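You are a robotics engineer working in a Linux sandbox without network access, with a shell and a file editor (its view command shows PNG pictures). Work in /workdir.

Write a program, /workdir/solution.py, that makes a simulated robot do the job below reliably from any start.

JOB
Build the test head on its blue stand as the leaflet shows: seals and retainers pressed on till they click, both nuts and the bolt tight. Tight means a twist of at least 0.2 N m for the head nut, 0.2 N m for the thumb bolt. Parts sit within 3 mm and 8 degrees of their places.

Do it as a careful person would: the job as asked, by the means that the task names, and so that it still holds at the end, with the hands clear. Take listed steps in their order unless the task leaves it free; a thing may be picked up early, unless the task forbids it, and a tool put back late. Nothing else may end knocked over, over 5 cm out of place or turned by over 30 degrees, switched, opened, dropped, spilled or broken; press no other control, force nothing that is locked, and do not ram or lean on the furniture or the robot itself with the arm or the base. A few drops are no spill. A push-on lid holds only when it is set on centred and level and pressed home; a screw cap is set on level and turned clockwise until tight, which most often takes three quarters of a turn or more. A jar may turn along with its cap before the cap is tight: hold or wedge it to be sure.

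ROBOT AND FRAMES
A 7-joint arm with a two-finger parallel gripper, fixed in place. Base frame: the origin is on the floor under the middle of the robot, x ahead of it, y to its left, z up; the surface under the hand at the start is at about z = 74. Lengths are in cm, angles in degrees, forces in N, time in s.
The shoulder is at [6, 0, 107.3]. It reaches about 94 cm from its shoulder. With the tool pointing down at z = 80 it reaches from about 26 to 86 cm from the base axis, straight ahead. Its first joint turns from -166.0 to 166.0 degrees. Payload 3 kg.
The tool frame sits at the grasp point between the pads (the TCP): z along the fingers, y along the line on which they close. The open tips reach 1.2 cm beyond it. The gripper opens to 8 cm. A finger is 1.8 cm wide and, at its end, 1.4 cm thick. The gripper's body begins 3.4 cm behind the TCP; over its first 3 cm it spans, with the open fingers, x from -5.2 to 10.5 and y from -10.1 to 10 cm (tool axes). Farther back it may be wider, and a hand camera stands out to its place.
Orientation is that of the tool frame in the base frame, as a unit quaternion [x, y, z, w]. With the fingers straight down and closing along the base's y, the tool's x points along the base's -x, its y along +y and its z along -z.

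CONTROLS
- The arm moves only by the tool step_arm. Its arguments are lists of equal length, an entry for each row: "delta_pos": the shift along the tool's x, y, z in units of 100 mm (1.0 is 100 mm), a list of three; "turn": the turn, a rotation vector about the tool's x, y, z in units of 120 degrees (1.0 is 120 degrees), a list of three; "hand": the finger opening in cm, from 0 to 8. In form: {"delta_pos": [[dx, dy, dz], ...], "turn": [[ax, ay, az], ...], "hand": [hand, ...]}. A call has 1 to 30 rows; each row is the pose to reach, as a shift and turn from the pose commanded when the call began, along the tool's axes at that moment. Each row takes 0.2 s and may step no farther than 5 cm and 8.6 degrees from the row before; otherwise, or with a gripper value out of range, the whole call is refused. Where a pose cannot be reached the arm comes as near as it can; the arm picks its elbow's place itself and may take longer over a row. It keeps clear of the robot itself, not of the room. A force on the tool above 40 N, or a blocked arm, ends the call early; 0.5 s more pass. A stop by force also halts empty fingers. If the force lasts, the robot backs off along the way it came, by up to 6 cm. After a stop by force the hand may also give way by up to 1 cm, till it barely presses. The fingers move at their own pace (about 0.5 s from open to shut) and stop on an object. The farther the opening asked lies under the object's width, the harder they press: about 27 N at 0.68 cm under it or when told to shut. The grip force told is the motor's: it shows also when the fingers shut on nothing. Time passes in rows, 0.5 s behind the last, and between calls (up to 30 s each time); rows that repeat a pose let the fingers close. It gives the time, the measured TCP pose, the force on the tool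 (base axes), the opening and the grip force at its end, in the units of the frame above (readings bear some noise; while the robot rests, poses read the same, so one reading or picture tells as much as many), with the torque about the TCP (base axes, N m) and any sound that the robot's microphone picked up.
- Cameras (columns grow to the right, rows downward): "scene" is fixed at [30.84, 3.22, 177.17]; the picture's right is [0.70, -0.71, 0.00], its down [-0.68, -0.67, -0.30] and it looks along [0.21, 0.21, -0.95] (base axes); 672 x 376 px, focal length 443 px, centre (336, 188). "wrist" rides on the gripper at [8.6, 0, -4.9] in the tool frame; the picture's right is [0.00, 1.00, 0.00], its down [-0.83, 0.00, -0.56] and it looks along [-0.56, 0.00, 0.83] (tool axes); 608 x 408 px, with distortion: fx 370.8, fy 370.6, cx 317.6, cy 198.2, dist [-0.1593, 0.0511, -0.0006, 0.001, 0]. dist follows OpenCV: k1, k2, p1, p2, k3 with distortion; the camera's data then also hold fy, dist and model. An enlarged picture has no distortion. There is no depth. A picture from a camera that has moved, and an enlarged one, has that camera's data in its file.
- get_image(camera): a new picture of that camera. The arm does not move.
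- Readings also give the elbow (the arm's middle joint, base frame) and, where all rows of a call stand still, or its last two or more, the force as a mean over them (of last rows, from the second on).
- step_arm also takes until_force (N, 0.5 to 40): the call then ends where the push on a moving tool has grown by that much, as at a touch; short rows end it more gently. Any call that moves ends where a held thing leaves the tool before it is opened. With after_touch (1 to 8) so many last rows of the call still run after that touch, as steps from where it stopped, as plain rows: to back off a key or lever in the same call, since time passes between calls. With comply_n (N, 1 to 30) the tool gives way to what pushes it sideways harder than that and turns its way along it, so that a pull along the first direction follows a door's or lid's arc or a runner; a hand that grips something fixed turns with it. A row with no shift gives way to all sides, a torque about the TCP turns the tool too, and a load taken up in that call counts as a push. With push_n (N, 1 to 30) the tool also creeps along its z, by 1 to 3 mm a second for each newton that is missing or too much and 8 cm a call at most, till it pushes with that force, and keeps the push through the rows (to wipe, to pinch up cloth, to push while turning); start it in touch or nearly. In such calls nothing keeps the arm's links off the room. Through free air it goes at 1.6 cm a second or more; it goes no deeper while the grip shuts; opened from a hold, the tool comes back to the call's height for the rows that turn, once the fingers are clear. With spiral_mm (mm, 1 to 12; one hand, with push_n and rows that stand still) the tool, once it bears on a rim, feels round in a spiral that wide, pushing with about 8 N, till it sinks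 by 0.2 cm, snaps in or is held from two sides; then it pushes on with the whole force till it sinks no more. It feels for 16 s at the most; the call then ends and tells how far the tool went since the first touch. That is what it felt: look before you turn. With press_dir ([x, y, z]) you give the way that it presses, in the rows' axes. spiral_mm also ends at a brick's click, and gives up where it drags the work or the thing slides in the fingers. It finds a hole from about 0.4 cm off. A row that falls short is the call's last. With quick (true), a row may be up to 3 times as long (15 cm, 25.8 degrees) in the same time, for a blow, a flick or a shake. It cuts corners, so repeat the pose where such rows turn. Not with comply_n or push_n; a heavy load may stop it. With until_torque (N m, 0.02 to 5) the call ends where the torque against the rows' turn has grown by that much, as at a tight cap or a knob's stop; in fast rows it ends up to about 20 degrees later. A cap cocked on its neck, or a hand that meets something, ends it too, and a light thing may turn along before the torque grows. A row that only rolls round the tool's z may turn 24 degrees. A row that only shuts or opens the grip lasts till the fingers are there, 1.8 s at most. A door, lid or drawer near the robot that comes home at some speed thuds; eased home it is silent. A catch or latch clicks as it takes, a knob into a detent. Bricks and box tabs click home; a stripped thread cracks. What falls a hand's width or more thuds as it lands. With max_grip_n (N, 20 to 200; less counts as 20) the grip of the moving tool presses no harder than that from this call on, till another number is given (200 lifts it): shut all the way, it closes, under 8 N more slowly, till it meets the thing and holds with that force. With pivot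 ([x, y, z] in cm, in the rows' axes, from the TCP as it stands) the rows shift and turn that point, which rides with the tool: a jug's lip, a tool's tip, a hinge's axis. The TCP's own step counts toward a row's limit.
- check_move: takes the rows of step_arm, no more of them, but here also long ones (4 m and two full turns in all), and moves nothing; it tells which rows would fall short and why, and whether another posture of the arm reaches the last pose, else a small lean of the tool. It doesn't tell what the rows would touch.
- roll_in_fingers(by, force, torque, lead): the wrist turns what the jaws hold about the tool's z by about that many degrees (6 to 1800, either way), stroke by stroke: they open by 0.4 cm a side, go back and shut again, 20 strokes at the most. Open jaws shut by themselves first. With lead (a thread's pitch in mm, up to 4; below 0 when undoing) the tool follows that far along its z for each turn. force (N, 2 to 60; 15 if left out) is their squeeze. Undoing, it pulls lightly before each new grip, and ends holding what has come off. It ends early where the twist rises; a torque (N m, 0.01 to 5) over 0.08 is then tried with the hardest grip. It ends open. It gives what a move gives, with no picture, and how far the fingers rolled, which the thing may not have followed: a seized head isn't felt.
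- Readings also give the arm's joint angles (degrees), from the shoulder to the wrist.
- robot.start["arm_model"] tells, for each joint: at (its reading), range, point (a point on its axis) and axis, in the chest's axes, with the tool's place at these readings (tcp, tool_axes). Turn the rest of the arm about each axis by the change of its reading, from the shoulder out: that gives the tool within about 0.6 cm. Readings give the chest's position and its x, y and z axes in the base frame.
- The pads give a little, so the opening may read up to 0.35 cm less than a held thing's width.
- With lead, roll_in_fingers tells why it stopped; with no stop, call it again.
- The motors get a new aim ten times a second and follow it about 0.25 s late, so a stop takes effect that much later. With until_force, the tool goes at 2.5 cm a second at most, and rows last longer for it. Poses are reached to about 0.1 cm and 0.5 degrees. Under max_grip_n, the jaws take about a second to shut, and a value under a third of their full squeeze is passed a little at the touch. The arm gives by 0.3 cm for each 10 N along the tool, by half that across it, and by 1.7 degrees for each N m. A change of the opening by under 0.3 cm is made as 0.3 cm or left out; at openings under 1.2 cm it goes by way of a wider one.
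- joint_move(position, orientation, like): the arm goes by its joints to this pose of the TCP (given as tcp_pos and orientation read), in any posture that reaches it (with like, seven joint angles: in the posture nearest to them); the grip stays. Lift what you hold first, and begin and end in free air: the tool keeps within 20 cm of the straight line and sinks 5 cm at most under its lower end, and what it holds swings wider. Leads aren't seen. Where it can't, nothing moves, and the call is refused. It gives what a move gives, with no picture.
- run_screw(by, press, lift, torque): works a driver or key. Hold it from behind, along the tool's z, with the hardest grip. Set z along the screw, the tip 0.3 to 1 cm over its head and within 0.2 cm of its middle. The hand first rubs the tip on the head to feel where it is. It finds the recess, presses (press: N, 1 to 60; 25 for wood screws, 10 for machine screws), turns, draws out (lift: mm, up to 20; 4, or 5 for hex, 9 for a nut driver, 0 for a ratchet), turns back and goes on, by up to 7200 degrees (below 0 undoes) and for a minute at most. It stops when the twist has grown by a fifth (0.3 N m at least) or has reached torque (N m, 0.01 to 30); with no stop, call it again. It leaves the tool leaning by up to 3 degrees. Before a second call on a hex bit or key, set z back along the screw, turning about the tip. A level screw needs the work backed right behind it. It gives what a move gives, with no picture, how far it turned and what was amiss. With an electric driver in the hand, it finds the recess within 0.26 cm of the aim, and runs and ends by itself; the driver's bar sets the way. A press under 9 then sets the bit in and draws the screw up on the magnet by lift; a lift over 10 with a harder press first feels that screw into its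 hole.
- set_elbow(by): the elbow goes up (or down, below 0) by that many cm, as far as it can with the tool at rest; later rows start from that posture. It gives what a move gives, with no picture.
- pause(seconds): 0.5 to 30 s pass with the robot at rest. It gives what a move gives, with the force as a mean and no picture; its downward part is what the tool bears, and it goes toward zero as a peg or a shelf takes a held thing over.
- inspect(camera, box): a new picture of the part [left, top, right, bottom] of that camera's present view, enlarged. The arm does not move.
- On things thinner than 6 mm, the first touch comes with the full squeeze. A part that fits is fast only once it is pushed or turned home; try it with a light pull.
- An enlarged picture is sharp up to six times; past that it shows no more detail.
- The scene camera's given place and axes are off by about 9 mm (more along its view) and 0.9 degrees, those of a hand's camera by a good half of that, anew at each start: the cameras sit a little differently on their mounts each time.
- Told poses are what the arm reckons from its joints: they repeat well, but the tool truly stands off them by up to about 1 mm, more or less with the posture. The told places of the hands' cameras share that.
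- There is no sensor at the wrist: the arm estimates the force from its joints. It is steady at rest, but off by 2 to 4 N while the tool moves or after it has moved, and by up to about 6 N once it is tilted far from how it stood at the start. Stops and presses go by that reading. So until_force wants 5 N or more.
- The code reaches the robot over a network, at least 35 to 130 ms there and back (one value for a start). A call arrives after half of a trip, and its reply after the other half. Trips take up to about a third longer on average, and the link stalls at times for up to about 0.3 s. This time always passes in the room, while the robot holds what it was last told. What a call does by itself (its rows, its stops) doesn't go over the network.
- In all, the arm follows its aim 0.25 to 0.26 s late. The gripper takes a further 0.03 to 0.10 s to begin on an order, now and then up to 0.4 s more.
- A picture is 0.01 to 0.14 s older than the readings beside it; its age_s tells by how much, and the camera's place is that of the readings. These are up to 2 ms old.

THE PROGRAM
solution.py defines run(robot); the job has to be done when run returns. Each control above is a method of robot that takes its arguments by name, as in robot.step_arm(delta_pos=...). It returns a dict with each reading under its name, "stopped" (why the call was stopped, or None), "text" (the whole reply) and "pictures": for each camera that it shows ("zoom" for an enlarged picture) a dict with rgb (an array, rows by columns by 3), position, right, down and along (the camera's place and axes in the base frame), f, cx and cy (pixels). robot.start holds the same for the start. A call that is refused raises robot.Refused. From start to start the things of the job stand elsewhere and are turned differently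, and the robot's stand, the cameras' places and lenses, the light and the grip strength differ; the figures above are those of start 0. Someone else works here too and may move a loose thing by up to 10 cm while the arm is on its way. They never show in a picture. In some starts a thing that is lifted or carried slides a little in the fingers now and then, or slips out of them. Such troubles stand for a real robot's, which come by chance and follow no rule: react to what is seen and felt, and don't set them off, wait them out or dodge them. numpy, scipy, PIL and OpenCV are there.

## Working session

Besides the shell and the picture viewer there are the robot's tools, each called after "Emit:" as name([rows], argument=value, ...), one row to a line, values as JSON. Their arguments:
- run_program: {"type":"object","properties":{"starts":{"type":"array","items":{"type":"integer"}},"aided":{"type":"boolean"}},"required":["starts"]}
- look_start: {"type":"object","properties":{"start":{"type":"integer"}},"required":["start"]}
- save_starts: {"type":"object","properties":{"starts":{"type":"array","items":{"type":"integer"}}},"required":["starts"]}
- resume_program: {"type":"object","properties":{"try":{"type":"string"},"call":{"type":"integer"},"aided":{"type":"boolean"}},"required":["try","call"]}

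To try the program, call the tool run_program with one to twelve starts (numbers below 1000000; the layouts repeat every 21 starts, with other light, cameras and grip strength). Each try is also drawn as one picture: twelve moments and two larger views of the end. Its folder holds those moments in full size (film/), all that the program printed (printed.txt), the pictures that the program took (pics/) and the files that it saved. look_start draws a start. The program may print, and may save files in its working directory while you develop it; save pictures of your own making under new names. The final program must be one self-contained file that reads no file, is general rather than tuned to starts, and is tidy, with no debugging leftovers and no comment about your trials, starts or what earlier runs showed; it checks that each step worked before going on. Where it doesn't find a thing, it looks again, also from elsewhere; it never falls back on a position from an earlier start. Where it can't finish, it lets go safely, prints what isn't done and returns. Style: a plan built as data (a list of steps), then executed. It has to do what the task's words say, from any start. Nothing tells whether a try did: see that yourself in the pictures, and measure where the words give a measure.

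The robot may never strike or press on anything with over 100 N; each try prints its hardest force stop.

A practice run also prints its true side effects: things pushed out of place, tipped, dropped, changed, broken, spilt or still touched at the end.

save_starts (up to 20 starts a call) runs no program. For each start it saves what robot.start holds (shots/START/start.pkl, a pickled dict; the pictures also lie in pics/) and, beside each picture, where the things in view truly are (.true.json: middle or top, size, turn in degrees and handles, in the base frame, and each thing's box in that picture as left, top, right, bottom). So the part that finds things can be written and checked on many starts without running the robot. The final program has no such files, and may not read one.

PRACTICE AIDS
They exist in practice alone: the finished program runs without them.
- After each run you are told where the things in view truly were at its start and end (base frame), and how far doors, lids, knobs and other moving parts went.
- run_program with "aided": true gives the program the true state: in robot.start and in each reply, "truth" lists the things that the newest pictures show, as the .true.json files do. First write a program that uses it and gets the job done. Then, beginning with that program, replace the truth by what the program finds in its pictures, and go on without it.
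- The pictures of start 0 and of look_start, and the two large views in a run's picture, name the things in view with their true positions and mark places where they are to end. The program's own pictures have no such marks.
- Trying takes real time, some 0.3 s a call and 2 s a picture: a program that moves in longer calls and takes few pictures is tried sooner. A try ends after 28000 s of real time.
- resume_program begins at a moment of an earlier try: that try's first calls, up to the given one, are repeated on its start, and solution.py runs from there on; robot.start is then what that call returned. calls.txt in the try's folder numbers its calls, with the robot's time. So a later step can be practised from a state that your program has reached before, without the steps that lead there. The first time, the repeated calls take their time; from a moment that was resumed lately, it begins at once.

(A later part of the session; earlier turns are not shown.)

View /tmp/m.png

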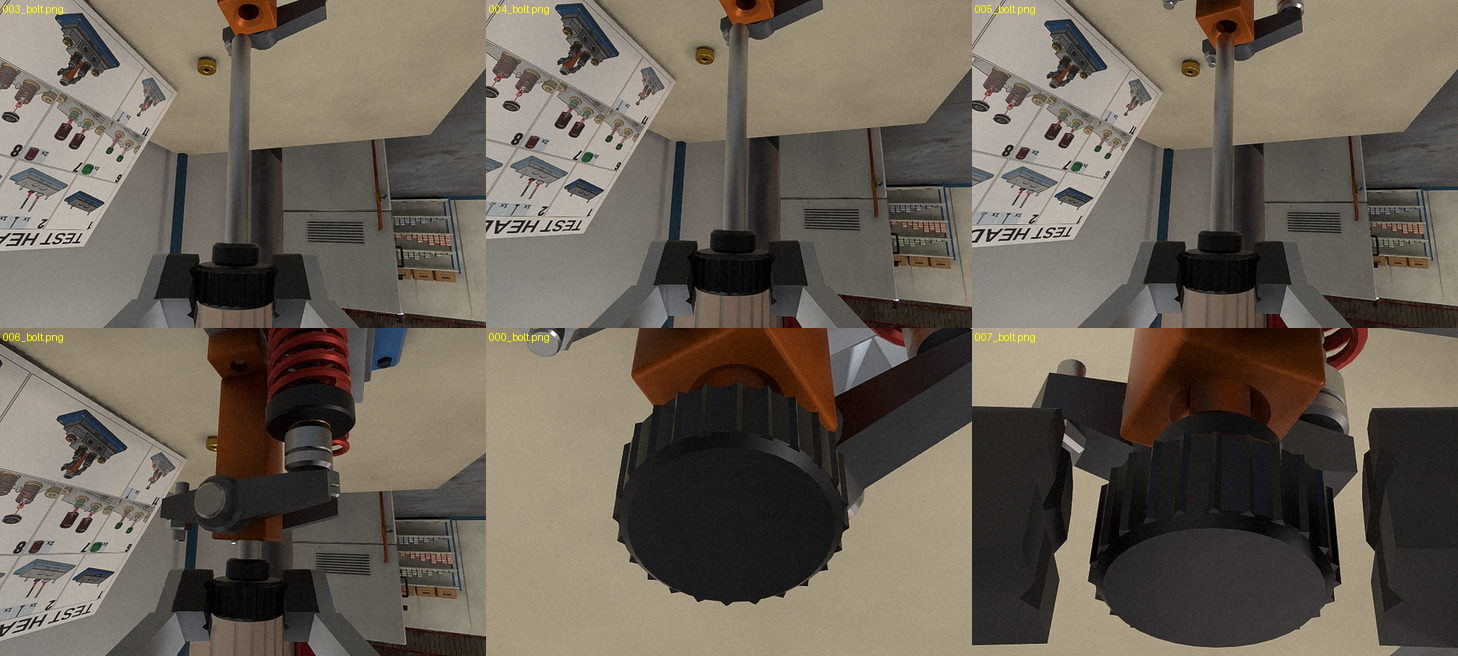

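```bash
cd /workdir; ls; ls runs; wc -l src/*.py dev/*.py; cat src/a_head.py src/b_geom.py src/c_parts.py
```

```text
dev
pics
runs
shots
solution.py
src
start0
002_start2
003_start2
004_start2
005_start2
006_start2
007_start4
008_start2
009_start2
010_start2
011_start0
012_start15
012_start16
013_start2
014_start2
015_start9
016_start9
017_start9
018_start9
019_start9
020_start9
021_start9
022_start9
023_start9
024_start9
025_start9
026_start9
027_start9
028_start9
    16 src/a_head.py
   224 src/b_geom.py
   177 src/c_parts.py
   177 src/d_view.py
   118 src/e_arm.py
   133 src/f_scene.py
    68 src/g_eye.py
   124 src/h_parts_finding.py
   195 src/h_sight.py
    88 src/i_hand.py
    45 dev/armlib.py
    50 dev/devlib.py
    19 dev/e1.py
    22 dev/e2.py
    26 dev/e3.py
    23 dev/e4.py
    45 dev/lib0.py
    20 dev/m1.py
     8 dev/m2.py
    23 dev/m3.py
    26 dev/m4.py
    17 dev/m5.py
    25 dev/m6.py
    33 dev/mech.py
    13 dev/mont.py
    97 dev/off.py
     7 dev/offjob.py
    18 dev/rect.py
    26 dev/x1.py
    20 dev/x2.py
     7 dev/x3.py
    31 dev/x4.py
    25 dev/x5.py
    24 dev/x6.py
    15 dev/x7.py
    33 dev/x8.py
    21 dev/x9.py
  2039 total
"""Builds the test head on its stand, as the leaflet shows.

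Lengths are in cm, angles in degrees, forces in N; poses are 4 x 4 matrices in the base frame.
Parts are found and measured by fitting their edges to wrist camera pictures; grasps and paths
are chosen with a clearance model of the hand. PLAN, at the end, lists the steps.
"""
from dataclasses import dataclass, field, replace
from functools import cached_property

import cv2
import numpy as np
from numpy.linalg import inv, norm
from scipy.optimize import least_squares
from scipy.spatial import ConvexHull
from scipy.spatial.transform import Rotation


# ---------------------------------------------------------------- poses

X, Y, Z = np.eye(3)


class Trouble(Exception):
    """A step did not work as meant."""


class Lost(Trouble):
    """A part is not where it was thought to be."""

    def __init__(self, part):
        super().__init__(f'the {part.kind.name} is not where it was')
        self.part = part


def unit(v):
    return v / np.maximum(norm(v, axis=-1, keepdims=True), 1e-12)


def spin(rotvec):
    """Rotation matrix for a rotation vector in degrees."""
    return cv2.Rodrigues(np.radians(np.asarray(rotvec, float)))[0]


def rotvec(rot):
    return Rotation.from_matrix(rot).as_rotvec(degrees=True)


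def true_axes(rot):
    """The rotation nearest to a matrix whose entries were rounded."""
    left, _, right = np.linalg.svd(rot)
    return left @ right


def pose(at=(0, 0, 0), rot=np.eye(3)):
    out = np.eye(4)
    out[:3, :3], out[:3, 3] = rot, at
    return out


def apply(frame, points):
    return np.asarray(points, float) @ frame[:3, :3].T + frame[:3, 3]


def shifted(frame, by):
    return pose(frame[:3, 3] + by, frame[:3, :3])


def angle(a, b):
    return np.degrees(np.arctan2(norm(np.cross(a, b)), a @ b))


def swing(a, b):
    """The smallest rotation that takes direction a to direction b."""
    axis = np.cross(a, b)
    if norm(axis) < 1e-9:
        axis = np.cross(a, X if abs(a[0]) < 0.9 else Y)
    return spin(unit(axis) * angle(a, b))


def heading(v):
    return np.degrees(np.arctan2(v[1], v[0]))


def wrap(degrees):
    return (degrees + 180) % 360 - 180


def between(a, b, share):
    turn = spin(rotvec(b[:3, :3] @ a[:3, :3].T) * share)
    return pose(a[:3, 3] + (b[:3, 3] - a[:3, 3]) * share, turn @ a[:3, :3])


def spread(a, b, step):
    """Evenly spaced points inside the stretch from a to b."""
    count = max(1, round(norm(b - a) / step))
    return a + np.outer((np.arange(count) + 0.5) / count, b - a)


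# ---------------------------------------------------------------- solids

class Lathe:
    """A solid of revolution about z, from a profile of (radius, height) pairs."""

    def __init__(self, *profile, outline=False):
        self.profile, self.outline = np.array(profile, float), outline      # outline: it shows no creases
        way = unit(np.diff(self.profile, axis=0))
        sharp = np.r_[True, (way[1:] * way[:-1]).sum(1) < 0.9, True][:len(profile)]
        self.rings = self.profile[sharp & (self.profile[:, 0] > 0)]
        self.spans = np.c_[self.profile[:-1], self.profile[1:]]

    @staticmethod
    def circles(rings, step):
        counts = np.maximum(8, 2 * np.pi * rings[:, 0] / step).astype(int)
        turn = np.concatenate([(np.arange(n) + 0.5) * 2 * np.pi / n for n in counts])
        r, z = np.repeat(rings, counts, axis=0).T
        cos, sin = np.cos(turn), np.sin(turn)
        return np.c_[r * cos, r * sin, z], np.c_[-sin, cos, 0 * z]

    def edges(self, eye, step):
        """Points and tangents of the creases, and of the outline as seen from the eye."""
        points, tangents = self.circles(self.rings, step)
        if self.outline:
            behind = ~self.hides(points, unit(points - eye), 0.1)
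            points, tangents = points[behind], tangents[behind]
        found = [(points, tangents)]
        far, toward = np.hypot(*eye[:2]), np.arctan2(eye[1], eye[0])
        for r0, z0, r1, z1 in self.spans[self.spans[:, 3] - self.spans[:, 1] > step / 2]:
            radius_at_eye = r0 + (r1 - r0) * (eye[2] - z0) / (z1 - z0)
            if abs(radius_at_eye) < far:
                for turn in toward + np.array([-1, 1]) * np.arccos(radius_at_eye / far):
                    out = np.array([np.cos(turn), np.sin(turn), 0])
                    a, b = out * r0 + Z * z0, out * r1 + Z * z1
                    points = spread(a, b, step)
                    found.append((points, np.tile(unit(b - a), (len(points), 1))))
        return [np.concatenate(column) for column in zip(*found)]

    def hides(self, points, rays, slack):
        """Which rays meet the solid, farther than slack from their start."""
        r0, z0, r1, z1 = self.spans.T
        slope = (r1 - r0) / np.where(z1 == z0, 1e-9, z1 - z0)
        (px, py, pz), (dx, dy, dz) = points.T[:, :, None], rays.T[:, :, None]
        flat, hit = z1 == z0, np.zeros(len(points), bool)
        with np.errstate(all='ignore'):
            t = (z0[flat] - pz) / dz
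            r = np.hypot(px + t * dx, py + t * dy)
            hit |= ((t > slack) & ((r - r0[flat]) * (r - r1[flat]) < 0)).any(1)
            r0, z0, z1, slope = r0[~flat], z0[~flat], z1[~flat], slope[~flat]
            here, growth = r0 + slope * (pz - z0), slope * dz
            a, b = dx * dx + dy * dy - growth ** 2, px * dx + py * dy - here * growth
            root = np.sqrt(b * b - a * (px * px + py * py - here ** 2))
            for t in ((-b - root) / a, (-b + root) / a):
                z = pz + t * dz
                hit |= ((t > slack) & ((z - z0) * (z - z1) < 0)).any(1)
        return hit

    def skin(self, step):
        rings = [spread(span[:2], span[2:], step) for span in self.spans]
        return self.circles(np.concatenate(rings + [self.rings]), step)[0]


class Hull:
    """A convex solid, from its corners."""

    def __init__(self, corners):
        self.corners = np.array(corners, float)
        hull = ConvexHull(self.corners)
        self.planes, self.triangles = np.unique(hull.equations.round(6), axis=0), self.corners[hull.simplices]
        self.creases = [self.corners[np.delete(hull.simplices[i], k)]
                        for i, others in enumerate(hull.neighbors) for k, j in enumerate(others)
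                        if i < j and hull.equations[i, :3] @ hull.equations[j, :3] < 0.95]

    def edges(self, eye, step):
        points = [spread(a, b, step) for a, b in self.creases]
        tangents = unit(np.array([b - a for a, b in self.creases]))
        return np.concatenate(points), np.repeat(tangents, [len(p) for p in points], axis=0)

    def hides(self, points, rays, slack):
        height = points @ self.planes[:, :3].T + self.planes[:, 3]
        rate = rays @ self.planes[:, :3].T
        t = -height / np.where(rate == 0, 1e-9, rate)
        enter, leave = np.where(rate < 0, t, -np.inf).max(1), np.where(rate >= 0, t, np.inf).min(1)
        return leave > np.maximum(enter, 0) + slack

    def distances(self, points):
        """At least how far each point is outside; below 0 inside."""
        return (points @ self.planes[:, :3].T + self.planes[:, 3]).max(1)

    def skin(self, step):
        points = [self.corners, self.edges(None, step)[0]]
        for a, b, c in self.triangles:
            for share in spread(np.zeros(1), np.ones(1), step / max(norm(b - a), norm(c - a)))[:, 0]:
                points.append(spread(a + (b - a) * share, a + (c - a) * share, step))
        return np.concatenate(points)


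def block(xs, ys, zs):
    return Hull([(x, y, z) for x in xs for y in ys for z in zs])


class Shape:
    """Solids, each with its pose; a bare solid stands at the origin."""

    def __init__(self, *solids):
        self.solids = [s if isinstance(s, tuple) else (s, np.eye(4)) for s in solids]
        self.skins = {}

    def __add__(self, other):
        return Shape(*self.solids, *other.solids)

    def at(self, frame):
        return Shape(*[(solid, frame @ own) for solid, own in self.solids])

    def hides(self, points, eye, slack=0.04):
        rays, hidden = unit(eye - points), np.zeros(len(points), bool)
        for solid, own in self.solids:
            left = ~hidden
            hidden[left] = solid.hides(apply(inv(own), points[left]), rays[left] @ own[:3, :3], slack)
        return hidden

    def edges(self, eye, step):
        """Points and tangents of the edges that can be seen from the eye."""
        found = [(solid.edges(apply(inv(own), eye), step), own) for solid, own in self.solids]
        points = np.concatenate([apply(own, p) for (p, _), own in found])
        tangents = np.concatenate([t @ own[:3, :3].T for (_, t), own in found])
        seen = ~self.hides(points, eye)
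        return points[seen], tangents[seen]

    def skin(self, step=0.3):
        """Points that cover the surface."""
        if step not in self.skins:
            points = np.concatenate([apply(own, s.skin(step)) for s, own in self.solids])
            if len(points) > 2000:
                points = points[np.unique((points / step).round(), axis=0, return_index=True)[1]]
            self.skins[step] = points
        return self.skins[step]


    def wrapping(self):
        """A box that holds the shape."""
        return block(*zip(self.skin().min(0), self.skin().max(0)))


# ---------------------------------------------------------------- the things of the job
# A part's origin is the middle of its foot, z up as it is built in. The stand's -y faces the robot.

BENCH = 74.0
PLATE = 3.4                 # top of the stand's plate, over the bench
POCKET = 0.1                # depth of the valve pockets
DECK = PLATE + 3.6          # top of the cylinder head's body
STEMS = [np.array([side * 2.1, -0.9, 0]) for side in (-1, 1)]
STUDS = [np.array([side * 6.6, 0, 0]) for side in (-1, 1)]
DOWELS = [np.array([side * 1.5, 1.72, 0]) for side in (-1, 1)]
POST = np.array([0, 1.72, 0])
PEDESTALS = [np.array([-9.0, y, 0]) for y in (-8, -2)]


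def slab(x, y, low, high):
    return block((-x, x), (-y, y), (low, high))


def mouth(radius, height):
    """The rim of a hole in a level face."""
    return Lathe((radius, height), (radius - 0.01, height))


def pin(radius, low, high, tip, chamfer):
    return Lathe((radius, low), (radius, high - chamfer), (tip, high), (0, high))


def each(solid, places):
    return [(solid, pose(at)) for at in places]


def valve(radius):
    return Shape(Lathe((0, 0), (radius, 0), (radius, 0.17), (0.8, 0.6), (0.5, 1.05), (0.348, 1.7), (0.348, 7.4),
                       (0.28, 7.46), (0.28, 7.64), (0.348, 7.7), (0.348, 8.89), (0.25, 9), (0, 9)))


def rocker(side):
    xs = (side * 1.65, side * 2.55)
    shaft = Lathe((0.5, 1.08), (0.5, 1.62), (0.845, 1.62), (0.845, 2.58), (0.5, 2.58), (0.5, 3.02), (0.42, 3.1),
                  (0, 3.1))
    return [(shaft, pose(Z * 6.39, spin(Y * 90 * side))),
            Hull([(x, y, z) for x in xs for y, z in ((-3.1, 5.62), (-3.1, 6.28), (-0.6, 5.73), (-0.6, 6.96))]),
            Hull([(x, y, z) for x in xs for y, z in ((2.0, 6.2), (2.0, 6.79), (0.6, 5.73), (0.6, 6.96))]),
            (Lathe((0, 5.65), (0.22, 5.65), (0.22, 7.48), (0, 7.48)), pose((side * 2.1, 1.6, 0)))]


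CORNERS = [np.array([x, y, 1]) for x in (-1, 1) for y in (-1, 1)]
STAND = Shape(
    Hull([sign * corner for sign in CORNERS for corner in
          ((10.55, 5.55, 0), (10.27, 5.83, 0), (10.55, 5.55, 1.07), (10.27, 5.83, 1.07), (10.27, 5.55, 1.35))]),
    slab(8.53, 3.59, 1.35, PLATE - 0.03),
    *each(pin(0.395, PLATE, 7.18, 0.3, 0.1), STUDS),
    *each(pin(0.46, 1.35, 1.63, 0.46, 0.01), [sign * (9.45, 4.73, 0) for sign in CORNERS]),
    (mouth(1.76, PLATE), pose(STEMS[0])), (mouth(1.51, PLATE), pose(STEMS[1])))
BOARD_PEGS = Shape((Lathe((0.9, 0.8), (0.9, 5.78), (0.44, 5.78), (0.44, 4.8)), pose((8.6, 7.1, 0))),
                   *each(pin(0.3, 0.8, 1.55, 0.18, 0.2), [(-3, 7.5, 0), (0, 7.5, 0)]))
BOARD = BOARD_PEGS + Shape(slab(12.48, 11.48, 0, 0.8), *each(Lathe((0.9, 0.8), (0.9, 1.5), (0, 1.5)), PEDESTALS))
LEAFLET = Shape(Hull([(x, y, z) for x in (-21.1, 21.1) for y, z in ((0, 0), (0.2, 0), (14.4, 26.6), (14.5, 26.4))]))

HEAD = Shape(
    slab(4.58, 2.75, 0, 3.6), (mouth(0.545, 3.6), pose(POST)),
    *[block((side * 4.58, side * 8.06), (-1.46, 1.46), (0, 2.06)) for side in (-1, 1)],
    *each(mouth(0.455, 2.06), STUDS), *each(pin(0.3, 3.6, 4.52, 0.185, 0.2), DOWELS),
    *each(Lathe((0.575, 3.6), (0.575, 4.72), (0.515, 4.78), (0.39, 4.78), (0.39, 3.8)), STEMS))
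NUT = Shape(Lathe((0.435, 0), (0.855, 0), (0.855, 0.5), (1.3, 0.5), (1.3, 1.39), (1.24, 1.45), (0.535, 1.45),
                  (0.435, 1.34), (0.435, 0)))
SEAT = Shape(Lathe((0.62, 0), (1.348, 0), (1.348, 0.3), (1.293, 0.355), (0.84, 0.355), (0.84, 0.58), (0.76, 0.66),
                   (0.67, 0.66), (0.62, 0.61), (0.62, 0)))
SEAL = Shape(Lathe((0.66, 0), (0.775, 0), (0.775, 0.42), (0.725, 0.485), (0.775, 0.55), (0.775, 0.94),
                   (0.675, 1.045), (0.49, 1.045), (0.39, 0.945), (0.39, 0.55), (0.5, 0.45), (0.61, 0.45),
                   (0.61, 0.05), (0.66, 0)))
SPRING = Shape(Lathe((0.92, 0), (1.12, 0), (1.19, 0.1), (1.19, 3.1), (1.12, 3.2), (0.92, 3.2), (0.92, 0)))
SPRING_OUTLINE = Shape(Lathe((0, 0), (1.12, 0), (1.19, 0.1), (1.19, 3.1), (1.12, 3.2), (0, 3.2), outline=True))
RETAINER = Shape(Lathe((0.41, 0), (0.8, 0), (0.8, 0.38), (1.247, 0.38), (1.247, 0.945), (1.19, 1), (0.576, 1),
                       (0.576, 1.005), (0.41, 1.005), (0.41, 0)))
CAP = Shape(Lathe((0, 0.7), (0.39, 0.7), (0.39, 0), (0.65, 0), (0.65, 0.55), (0.6, 0.605), (0.65, 0.66),
                  (0.65, 0.915), (0.554, 1.02), (0, 1.02)))
CARRIER = Shape(slab(2.17, 0.97, 0, 1.07), slab(1.08, 0.975, 1.07, 7.38), mouth(0.655, 7.383),
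                *each(mouth(0.33, 1.07), [(-1.5, 0, 0), (1.5, 0, 0)]), *rocker(-1), *rocker(1))
BOLT = Shape(Lathe((0, 0), (0.27, 0), (0.39, 0.15), (0.39, 8.13), (0.69, 8.13), (0.775, 8.21), (0.775, 8.82),
                   (1.2, 8.82), (1.28, 8.9), (1.28, 9.82), (1.2, 9.9), (0, 9.9)))


@dataclass(eq=False)
class Grip:
    """The pads close on the line from a to b, along across; on a round part, from any side."""
    a: np.ndarray
    b: np.ndarray
    width: float
    across: np.ndarray = None


def band(low, high, width):
    return Grip(Z * low, Z * high, width)


@dataclass(eq=False)
class Kind:
    name: str
    shape: Shape
    count: int = 1
    colour: str = ''
    leans: tuple = ()       # the leans at which it may come to rest
    steady: float = 0.0     # it falls back on its foot from this lean
    tips: float = 0.0       # how high over its foot the finger tips end when it is built in
    grips: tuple = ()       # the first is the one it is built in with

    @property
    def round(self):
        return len(self.shape.solids) == 1

    @property
    def middle(self):
        return (self.shape.skin().min(0) + self.shape.skin().max(0)) / 2

    @property
    def size(self):
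        return np.ptp(self.shape.skin(), axis=0).max()


ANY = (0, 30, 58, 90, 122, 150, 180)
INTAKE = Kind('intake valve', valve(1.6), 1, 'steel', (0, 98), 15, 7.3, (band(5, 8.9, 0.7),))
EXHAUST = Kind('exhaust valve', valve(1.35), 1, 'black', (0, 96.5), 15, 7.3, (band(5, 8.9, 0.7),))
HEADS = Kind('cylinder head', HEAD, 1, 'steel', (0,), 15, 2.6, (Grip(Z * 0.5, Z * 3.5, 5.6, Y),))
NUTS = Kind('head nut', NUT, 2, 'brass', ANY, 35, 0.7, (band(0.5, 1.4, 2.62),))
SEATS = Kind('spring seat', SEAT, 2, 'brass', ANY, 70, 0.0, (band(0, 0.33, 2.7),))
SEALS = Kind('stem seal', SEAL, 2, 'green', ANY, 45, 0.3, (band(0, 0.95, 1.55),))
SPRINGS = Kind('valve spring', SPRING, 2, 'red', (0, 25, 65, 90), 25, 1.7, (band(0.3, 3.1, 2.38),))
RETAINERS = Kind('spring retainer', RETAINER, 2, 'black', ANY, 30, 0.42, (band(0.38, 0.96, 2.5),))
CAPS = Kind('lash cap', CAP, 2, 'steel', ANY, 40, 0.3, (band(0, 0.92, 1.3),))
CARRIERS = Kind('rocker carrier', CARRIER, 1, 'orange', (0, 75, 98), 8, 5.8,
                (Grip(Z * 4.5, Z * 7.3, 2.0, Y), Grip(Z * 6.0, Z * 6.8, 6.2, X)))
BOLTS = Kind('thumb bolt', BOLT, 1, 'black', (84,), 0, 8.9, (band(8.85, 9.87, 2.6),))
KINDS = (CARRIERS, HEADS, SPRINGS, SEALS, BOLTS, EXHAUST, RETAINERS, SEATS, NUTS, INTAKE, CAPS)


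@dataclass(eq=False)
class Thing:
    kind: Kind
    pose: np.ndarray
    loose: bool = True
    score: float = 0.0      # how well it matched the picture it was found in

    @property
    def shape(self):
        return self.kind.shape.at(self.pose)

    @property
    def skin(self):
        return apply(self.pose, self.kind.shape.skin(0.8 if self.kind.shape is LEAFLET else 0.3))

    @property
    def middle(self):
        return apply(self.pose, self.kind.middle)

    @property
    def lean(self):
        return angle(self.pose[:3, 2], Z)


# The hand in tool axes; a finger has the face of its pad at y = 0.
TIP = 1.2
FINGER = Shape(block((-0.9, 0.9), (0, 1.45), (-0.55, TIP)),
               Hull([(x, y, z) for x in (-1, 1) for y, z in
                     ((0.1, -0.55), (1.5, 0), (2.7, -2.2), (2.7, -3.4), (0.1, -3.4))]))
BODY = Shape(Hull([sign * corner for sign in CORNERS for corner in
                   ((1.95, 10.2, -3.35), (2.25, 10.3, -4.2), (2.25, 10.3, -10))]),
             slab(3.3, 3.3, -10, -5), slab(6, 6, -30, -10), block((-5.4, -2.2), (-2.05, 2.05), (-10, -4.4)),
             block((2.2, 10.9), (-1.5, 1.5), (-10, -7.1)),
             Hull([(x, y, z) for y in (-1.5, 1.5) for x, z in ((6.3, -7.1), (9.75, -4.75), (10.9, -6.3), (10.9, -7.1))]))
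MOUNT = pose((8.6, 0, -4.9), spin(Y * -34.25) @ spin(Z * 90))


def fingers(gap):
    return FINGER.at(pose(Y * gap / 2)) + FINGER.at(pose(-Y * gap / 2, spin(Z * 180)))
```

```bash
cd /workdir; cat src/d_view.py src/e_arm.py
```

```text
# ---------------------------------------------------------------- fitting shapes to pictures

def nudged(frame, step):
    """The pose shifted by step[:3] and turned about its own origin by step[3:] (radians)."""
    return pose(frame[:3, 3] + step[:3], spin(np.degrees(step[3:])) @ frame[:3, :3])


def offset(frame, base):
    """The step that nudges base onto frame."""
    return np.r_[frame[:3, 3] - base[:3, 3], np.radians(rotvec(frame[:3, :3] @ base[:3, :3].T))]


def stiffness(shift, turn, axes=np.eye(3)):
    """Weight of a pose known to within shift (cm) and turn (degrees) along the given axes."""
    sigma = np.r_[np.broadcast_to(shift, 3), np.radians(np.broadcast_to(turn, 3))]
    both = np.kron(np.eye(2), axes)
    return both @ np.diag(sigma ** -2.0) @ both.T


@dataclass
class Fit:
    pose: np.ndarray
    score: float = 0.0      # how much of the shape's edges the picture shows, 0 to 1
    weight: np.ndarray = field(default_factory=lambda: np.zeros((6, 6)))


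@dataclass(eq=False)
class View:
    """A picture without distortion, and the pose of the camera that took it."""
    rgb: np.ndarray
    f: float
    centre: np.ndarray
    frame: np.ndarray
    tool: np.ndarray = None
    hand: Shape = field(default_factory=Shape)
    screen: Shape = field(default_factory=Shape)    # what may stand between the camera and the thing looked for

    def __post_init__(self):
        self.size, self.maps = np.array(self.rgb.shape[1::-1]), {}

    @property
    def eye(self):
        return self.frame[:3, 3]

    @cached_property
    def tone(self):
        return cv2.GaussianBlur(np.log(self.rgb.astype(np.float32) + 20), (0, 0), 0.9)

    def project(self, points):
        seen = apply(inv(self.frame), points)
        return self.centre + self.f * seen[..., :2] / np.maximum(seen[..., 2:], 0.5)

    def holds(self, pixels, border=2):
        return ((pixels > border) & (pixels < self.size - 1 - border)).all(-1)

    def pixel_size(self, point):
        return max(1.0, (point - self.eye) @ self.frame[:3, 2]) / self.f

    def on_level(self, pixels, height):
        """Where the rays through these pixels meet a level plane."""
        flat = (np.asarray(pixels) - self.centre) / self.f
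        rays = np.concatenate([flat, np.ones_like(flat[..., :1])], -1) @ self.frame[:3, :3].T
        return self.eye + rays * (height - self.eye[2]) / np.minimum(rays[..., 2:], -1e-3)

    def covered(self, points, margin):
        """The mask of pixels within margin (cm) of these points."""
        mask, pixels = np.zeros(self.tone.shape[:2], np.uint8), self.project(points)
        column, row = pixels[self.holds(pixels, 0)].round().astype(int).T
        mask[row, column] = 1
        width = 2 * min(30, round(margin / self.pixel_size(points.mean(0)))) + 1
        return cv2.dilate(mask, cv2.getStructuringElement(cv2.MORPH_ELLIPSE, (width, width))) > 0

    def outline(self, shape, frame, spacing):
        """The shape's visible edge points, with their pixels and their normals in the picture."""
        points, tangents = shape.at(frame).edges(self.eye, spacing * self.pixel_size(frame[:3, 3]))
        pixels = self.project(points)
        along = self.project(points + 0.01 * tangents) - pixels
        keep = self.holds(pixels) & (norm(along, axis=1) > 0.002 / self.pixel_size(frame[:3, 3]))
        keep[keep] = ~self.screen.hides(points[keep], self.eye)
        return points[keep], pixels[keep], unit(along[keep]) @ [[0, 1], [-1, 0]]

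    def crossings(self, pixels, normals, reach):
        """The strongest edges across each point: their distances in pixels, their weights 0 to 1."""
        steps = np.arange(-reach - 2, reach + 3)
        line = pixels[:, None] + normals[:, None] * steps[:, None]
        sideways = (normals @ [[0, 1], [-1, 0]])[:, None]
        tones = sum(cv2.remap(self.tone, (line + s * sideways).astype(np.float32), None, cv2.INTER_LINEAR,
                              borderMode=cv2.BORDER_REPLICATE) for s in (-1.5, 0, 1.5)) / 3
        slope = norm(tones[:, 2:] - tones[:, :-2], axis=2) / 2
        left, middle, right = slope[:, :-2], slope[:, 1:-1], slope[:, 2:]
        strength = np.where((middle >= left) & (middle > right), middle, 0)
        where = steps[2:-2] + 0.5 * (right - left) / np.maximum(2 * middle - left - right, 1e-6)
        best = np.argsort(-strength, axis=1)[:, :6]
        strength = np.take_along_axis(strength, best, 1)
        return np.take_along_axis(where, best, 1), strength ** 2 / (strength ** 2 + 0.025 ** 2)

    def slopes(self, points, pixels, normals, origin):
        """How far each edge point moves along its normal, for each way of nudging the pose."""
        depth = (points - self.eye) @ self.frame[:3, 2]
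        across = np.c_[normals * self.f, -((pixels - self.centre) * normals).sum(1)] / depth[:, None]
        across = across @ self.frame[:3, :3].T
        return np.c_[across, np.cross(points - origin, across)]

    def edge_maps(self, cell):
        """For eight directions, how clearly an edge runs through each cell of so many pixels."""
        if cell not in self.maps:
            gx, gy = (cv2.Sobel(self.tone, -1, dx, 1 - dx, scale=1 / 8) for dx in (1, 0))
            xx, xy, yy = (cv2.blur((a * b).sum(2), (3, 3)) for a, b in ((gx, gx), (gx, gy), (gy, gy)))
            maps = []
            for turn in np.arange(8) * np.pi / 8:
                cos, sin = float(np.cos(turn)), float(np.sin(turn))
                share = ((cos * cos * xx + 2 * cos * sin * xy + sin * sin * yy) / (xx + yy + 0.013 ** 2)) ** 2
                pooled = cv2.dilate(share, np.ones((cell | 1, cell | 1)))[::cell, ::cell]
                maps.append(cv2.GaussianBlur(pooled, (0, 0), 0.6))
            self.maps[cell] = np.array(maps)
        return self.maps[cell]

    def seek(self, shape, guesses, radius, grain, level=False):
        """Slides each guess over the picture, by up to radius (cm), to where its edges match best."""
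        size = self.pixel_size(guesses[0][:3, 3])
        cell = max(1, round(grain / size))
        span = int(radius / size / cell) + 1
        maps = np.pad(self.edge_maps(cell), ((0, 0), (span, span + 1), (span, span + 1)))
        windows = np.lib.stride_tricks.sliding_window_view(maps, (2 * span + 1,) * 2, (1, 2))
        found = []
        for guess in guesses:
            points, pixels, normals = self.outline(shape, guess, max(4, 2 * cell))
            if len(points) < 8:
                continue
            column, row = np.round(pixels / cell).astype(int).T
            way = np.round(np.arctan2(normals[:, 1], normals[:, 0]) * 8 / np.pi).astype(int) % 8
            scores = windows[way, row, column].mean(0)
            slide = (np.array(np.unravel_index(scores.argmax(), scores.shape))[::-1] - span) * cell
            middle = points.mean(0)
            if level:
                move = self.on_level(self.project(middle) + slide, middle[2]) - middle
            else:
                move = self.frame[:3, :2] @ slide * self.pixel_size(middle)
            found.append(Fit(shifted(guess, move), float(scores.max())))
        return sorted(found, key=lambda fit: -fit.score)

    def fit(self, shape, start, hold, prior=None, reach=0.15):
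        """Draws the shape onto the picture's edges from up to reach (cm) away; hold ties it to prior."""
        prior = start if prior is None else prior
        result = Fit(start)
        first = np.clip(reach / self.pixel_size(start[:3, 3]), 3, 40)
        for span in (first, max(3, first / 2.5), 3):
            points, pixels, normals = self.outline(shape, result.pose, 4)
            if len(points) < 12:
                return Fit(result.pose)
            where, weights = self.crossings(pixels, normals, int(span) + 1)
            slopes = self.slopes(points, pixels, normals, result.pose[:3, 3])
            away, step = offset(result.pose, prior), np.zeros(6)
            trust = min(1.0, 60 / len(points))
            for blur in np.geomspace(span / 2, max(0.9, span / 6), 8):
                shares = weights * np.exp(-0.5 * ((where - (slopes @ step)[:, None]) / blur) ** 2)
                support = shares.max(1)
                shares /= shares.sum(1, keepdims=True) + 0.15
                weight = (slopes.T * shares.sum(1)) @ slopes * trust
                step = np.linalg.solve(weight + hold, slopes.T @ (shares * where).sum(1) * trust - hold @ away)
            result = Fit(nudged(result.pose, step), support.mean(), weight)
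        return result


    def explained(self, shape, frame):
        """The share of the picture's edges on the shape that are edges of the shape."""
        if 'ridges' not in self.maps:
            gx, gy = (cv2.Sobel(self.tone, -1, dx, 1 - dx, scale=1 / 8) for dx in (1, 0))
            thin = cv2.Canny((gx * 2000).astype(np.int16), (gy * 2000).astype(np.int16), 20, 30, L2gradient=True)
            square = (gx ** 2 + gy ** 2).sum(2)
            self.maps['ridges'] = (thin > 0) * square / (square + 0.04 ** 2)
        points = self.outline(shape, frame, 2)[0]
        if len(points) < 12:
            return 0.0
        inside = self.maps['ridges'] * self.covered(apply(frame, shape.skin()), 0.3)
        return (inside * self.covered(points, 2.4 * self.pixel_size(points.mean(0)))).sum() / (inside.sum() + 1)


# ---------------------------------------------------------------- the arm

DOWN = np.diag([-1.0, 1.0, -1.0])   # fingers down, the camera on the side of -x
OPEN = 8.0


def upright(yaw, tilt=0.0):
    """Tool axes that close level; a tilt above 0 raises the camera."""
    return spin(Z * yaw) @ spin(Y * tilt) @ DOWN


class Chain:
    """The arm's joints: where they put the tool, and which angles reach a pose."""

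    def __init__(self, start):
        model, chest = start['arm_model'], np.array(start['chest position'])
        self.zero, self.axes = np.array(model['at']), unit(np.array(model['axis']))
        self.points = np.array(model['point']) + chest
        self.tool = pose(np.array(model['tcp']) + chest, true_axes(np.array(model['tool_axes']).T))
        self.low, self.high = np.array(model['range']).T + np.array([[4], [-4]])

    def forward(self, joints):
        """For each row of angles: the tool's pose, and a point and the direction of each axis."""
        frames = np.tile(np.eye(4), (len(joints), 1, 1))
        points, axes = [], []
        for point, axis, turn in zip(self.points, self.axes, (joints - self.zero).T):
            points.append(frames[:, :3, :3] @ point + frames[:, :3, 3])
            axes.append(frames[:, :3, :3] @ axis)
            link = np.tile(np.eye(4), (len(joints), 1, 1))
            link[:, :3, :3] = Rotation.from_rotvec(np.outer(turn, axis), degrees=True).as_matrix()
            link[:, :3, 3] = point - link[:, :3, :3] @ point
            frames = frames @ link
        return frames @ self.tool, np.stack(points, 1), np.stack(axes, 1)

    def solve(self, tools):
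        """Angles that reach these poses with the elbow up, and how far each posture is from a limit."""
        tools = np.asarray(tools)
        wrists = tools[:, :3, 3] - 20 * tools[:, :3, 2]
        joints = np.tile([0.0, 20, 0, 110, 0, 50, 0], (len(tools), 1))
        joints[:, 0] = np.degrees(np.arctan2(wrists[:, 1], wrists[:, 0]))
        yaws = np.degrees(np.arctan2(tools[:, 1, 1], tools[:, 0, 1])) - 90
        joints[:, 6] = wrap(joints[:, 0] - yaws + 45) - 45
        for count in range(24):
            reached, points, axes = self.forward(joints)
            turn = Rotation.from_matrix(tools[:, :3, :3] @ reached[:, :3, :3].transpose(0, 2, 1))
            error = np.c_[(tools - reached)[:, :3, 3] / 30, turn.as_rotvec()]
            if abs(error).max() < 1e-4:
                break
            slope = np.concatenate([np.cross(axes, reached[:, None, :3, 3] - points) / 30, axes], 2)
            slope[:, 2] = 0
            step = np.linalg.solve(slope @ slope.transpose(0, 2, 1) + 1e-3 * np.eye(7), slope @ error[..., None])
            step = np.degrees(step[..., 0])
            joints += step * np.minimum(1, 25 / (abs(step).max(1, keepdims=True) + 1e-9))
            joints[:, 6] = wrap(joints[:, 6] + 45) - 45
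            joints[:, :6] = np.clip(joints[:, :6], self.low[:6] - 1, self.high[:6] + 1)
        room = np.minimum(joints - self.low, self.high - joints)
        room[:, 3] = np.minimum(room[:, 3], joints[:, 3] - 33)      # the arm is stretched out at 27
        room[:, 4] = np.maximum(joints[:, 5] - 12, 6 - abs(joints[:, 4]))   # a straight wrist can't lean sideways
        return joints, np.where(abs(error).max(1) < 1e-3, room.min(1), -1)


class Arm:
    """Moves the tool along rows of poses and keeps the latest readings."""

    def __init__(self, robot):
        self.robot, self.chain = robot, Chain(robot.start)
        self.opening = OPEN
        self.note(robot.start)

    def note(self, reply):
        self.tool = pose(reply['tcp_pos'], Rotation.from_quat(reply['orientation']).as_matrix())
        self.joints, self.gap = np.array(reply['joint angles']), reply['finger_gap']
        self.force, self.moment = np.array(reply['wrist_force']), np.array(reply['moment'])
        return reply

    def rows(self, steps, openings=None, **options):
        """One call of rows, each a pose in the axes of the tool as it is aimed now."""
        openings = np.broadcast_to(self.opening if openings is None else openings, len(steps))
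        self.opening = float(np.clip(openings[-1], 0, OPEN))
        return self.note(self.robot.step_arm(
            delta_pos=[(step[:3, 3] / 10).tolist() for step in steps],
            turn=[(rotvec(step[:3, :3]) / 120).tolist() for step in steps],
            hand=np.clip(openings, 0, OPEN).tolist(), **options))

    def follow(self, waypoints, pace=4.5, **options):
        """Goes through the waypoints by at most pace (cm) a row; the reply tells of a stop."""
        track = [self.tool]
        for point in waypoints:
            last = track[-1]
            turn = norm(rotvec(point[:3, :3] @ last[:3, :3].T))
            count = int(max(norm(point[:3, 3] - last[:3, 3]) / pace, turn / 7.5)) + 1
            track += [between(last, point, (k + 1) / count) for k in range(count)]
        aim, track = track[0], track[1:]
        while track:
            count = 1
            while count < min(30, len(track)) and norm(rotvec(track[count][:3, :3] @ aim[:3, :3].T)) < 150:
                count += 1
            reply = self.rows([inv(aim) @ point for point in track[:count]], **options)
            aim, track = track[count - 1], track[count:]
            if reply['stopped'] or norm(aim[:3, 3] - self.tool[:3, 3]) > 1.5:
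                break
        return reply

    def grip(self, opening, **options):
        """Sets the fingers, with the tool at rest."""
        return self.rows([np.eye(4)], opening, **options)

    def take_posture(self, tool):
        """Brings the elbow back up over the arm, with the tool at this pose."""
        joints, room = self.chain.solve([tool])
        if room[0] >= 0:
            try:
                self.note(self.robot.joint_move(position=tool[:3, 3].tolist(), like=joints[0].tolist(),
                                                orientation=Rotation.from_matrix(tool[:3, :3]).as_quat().tolist()))
            except self.robot.Refused:
                pass
```

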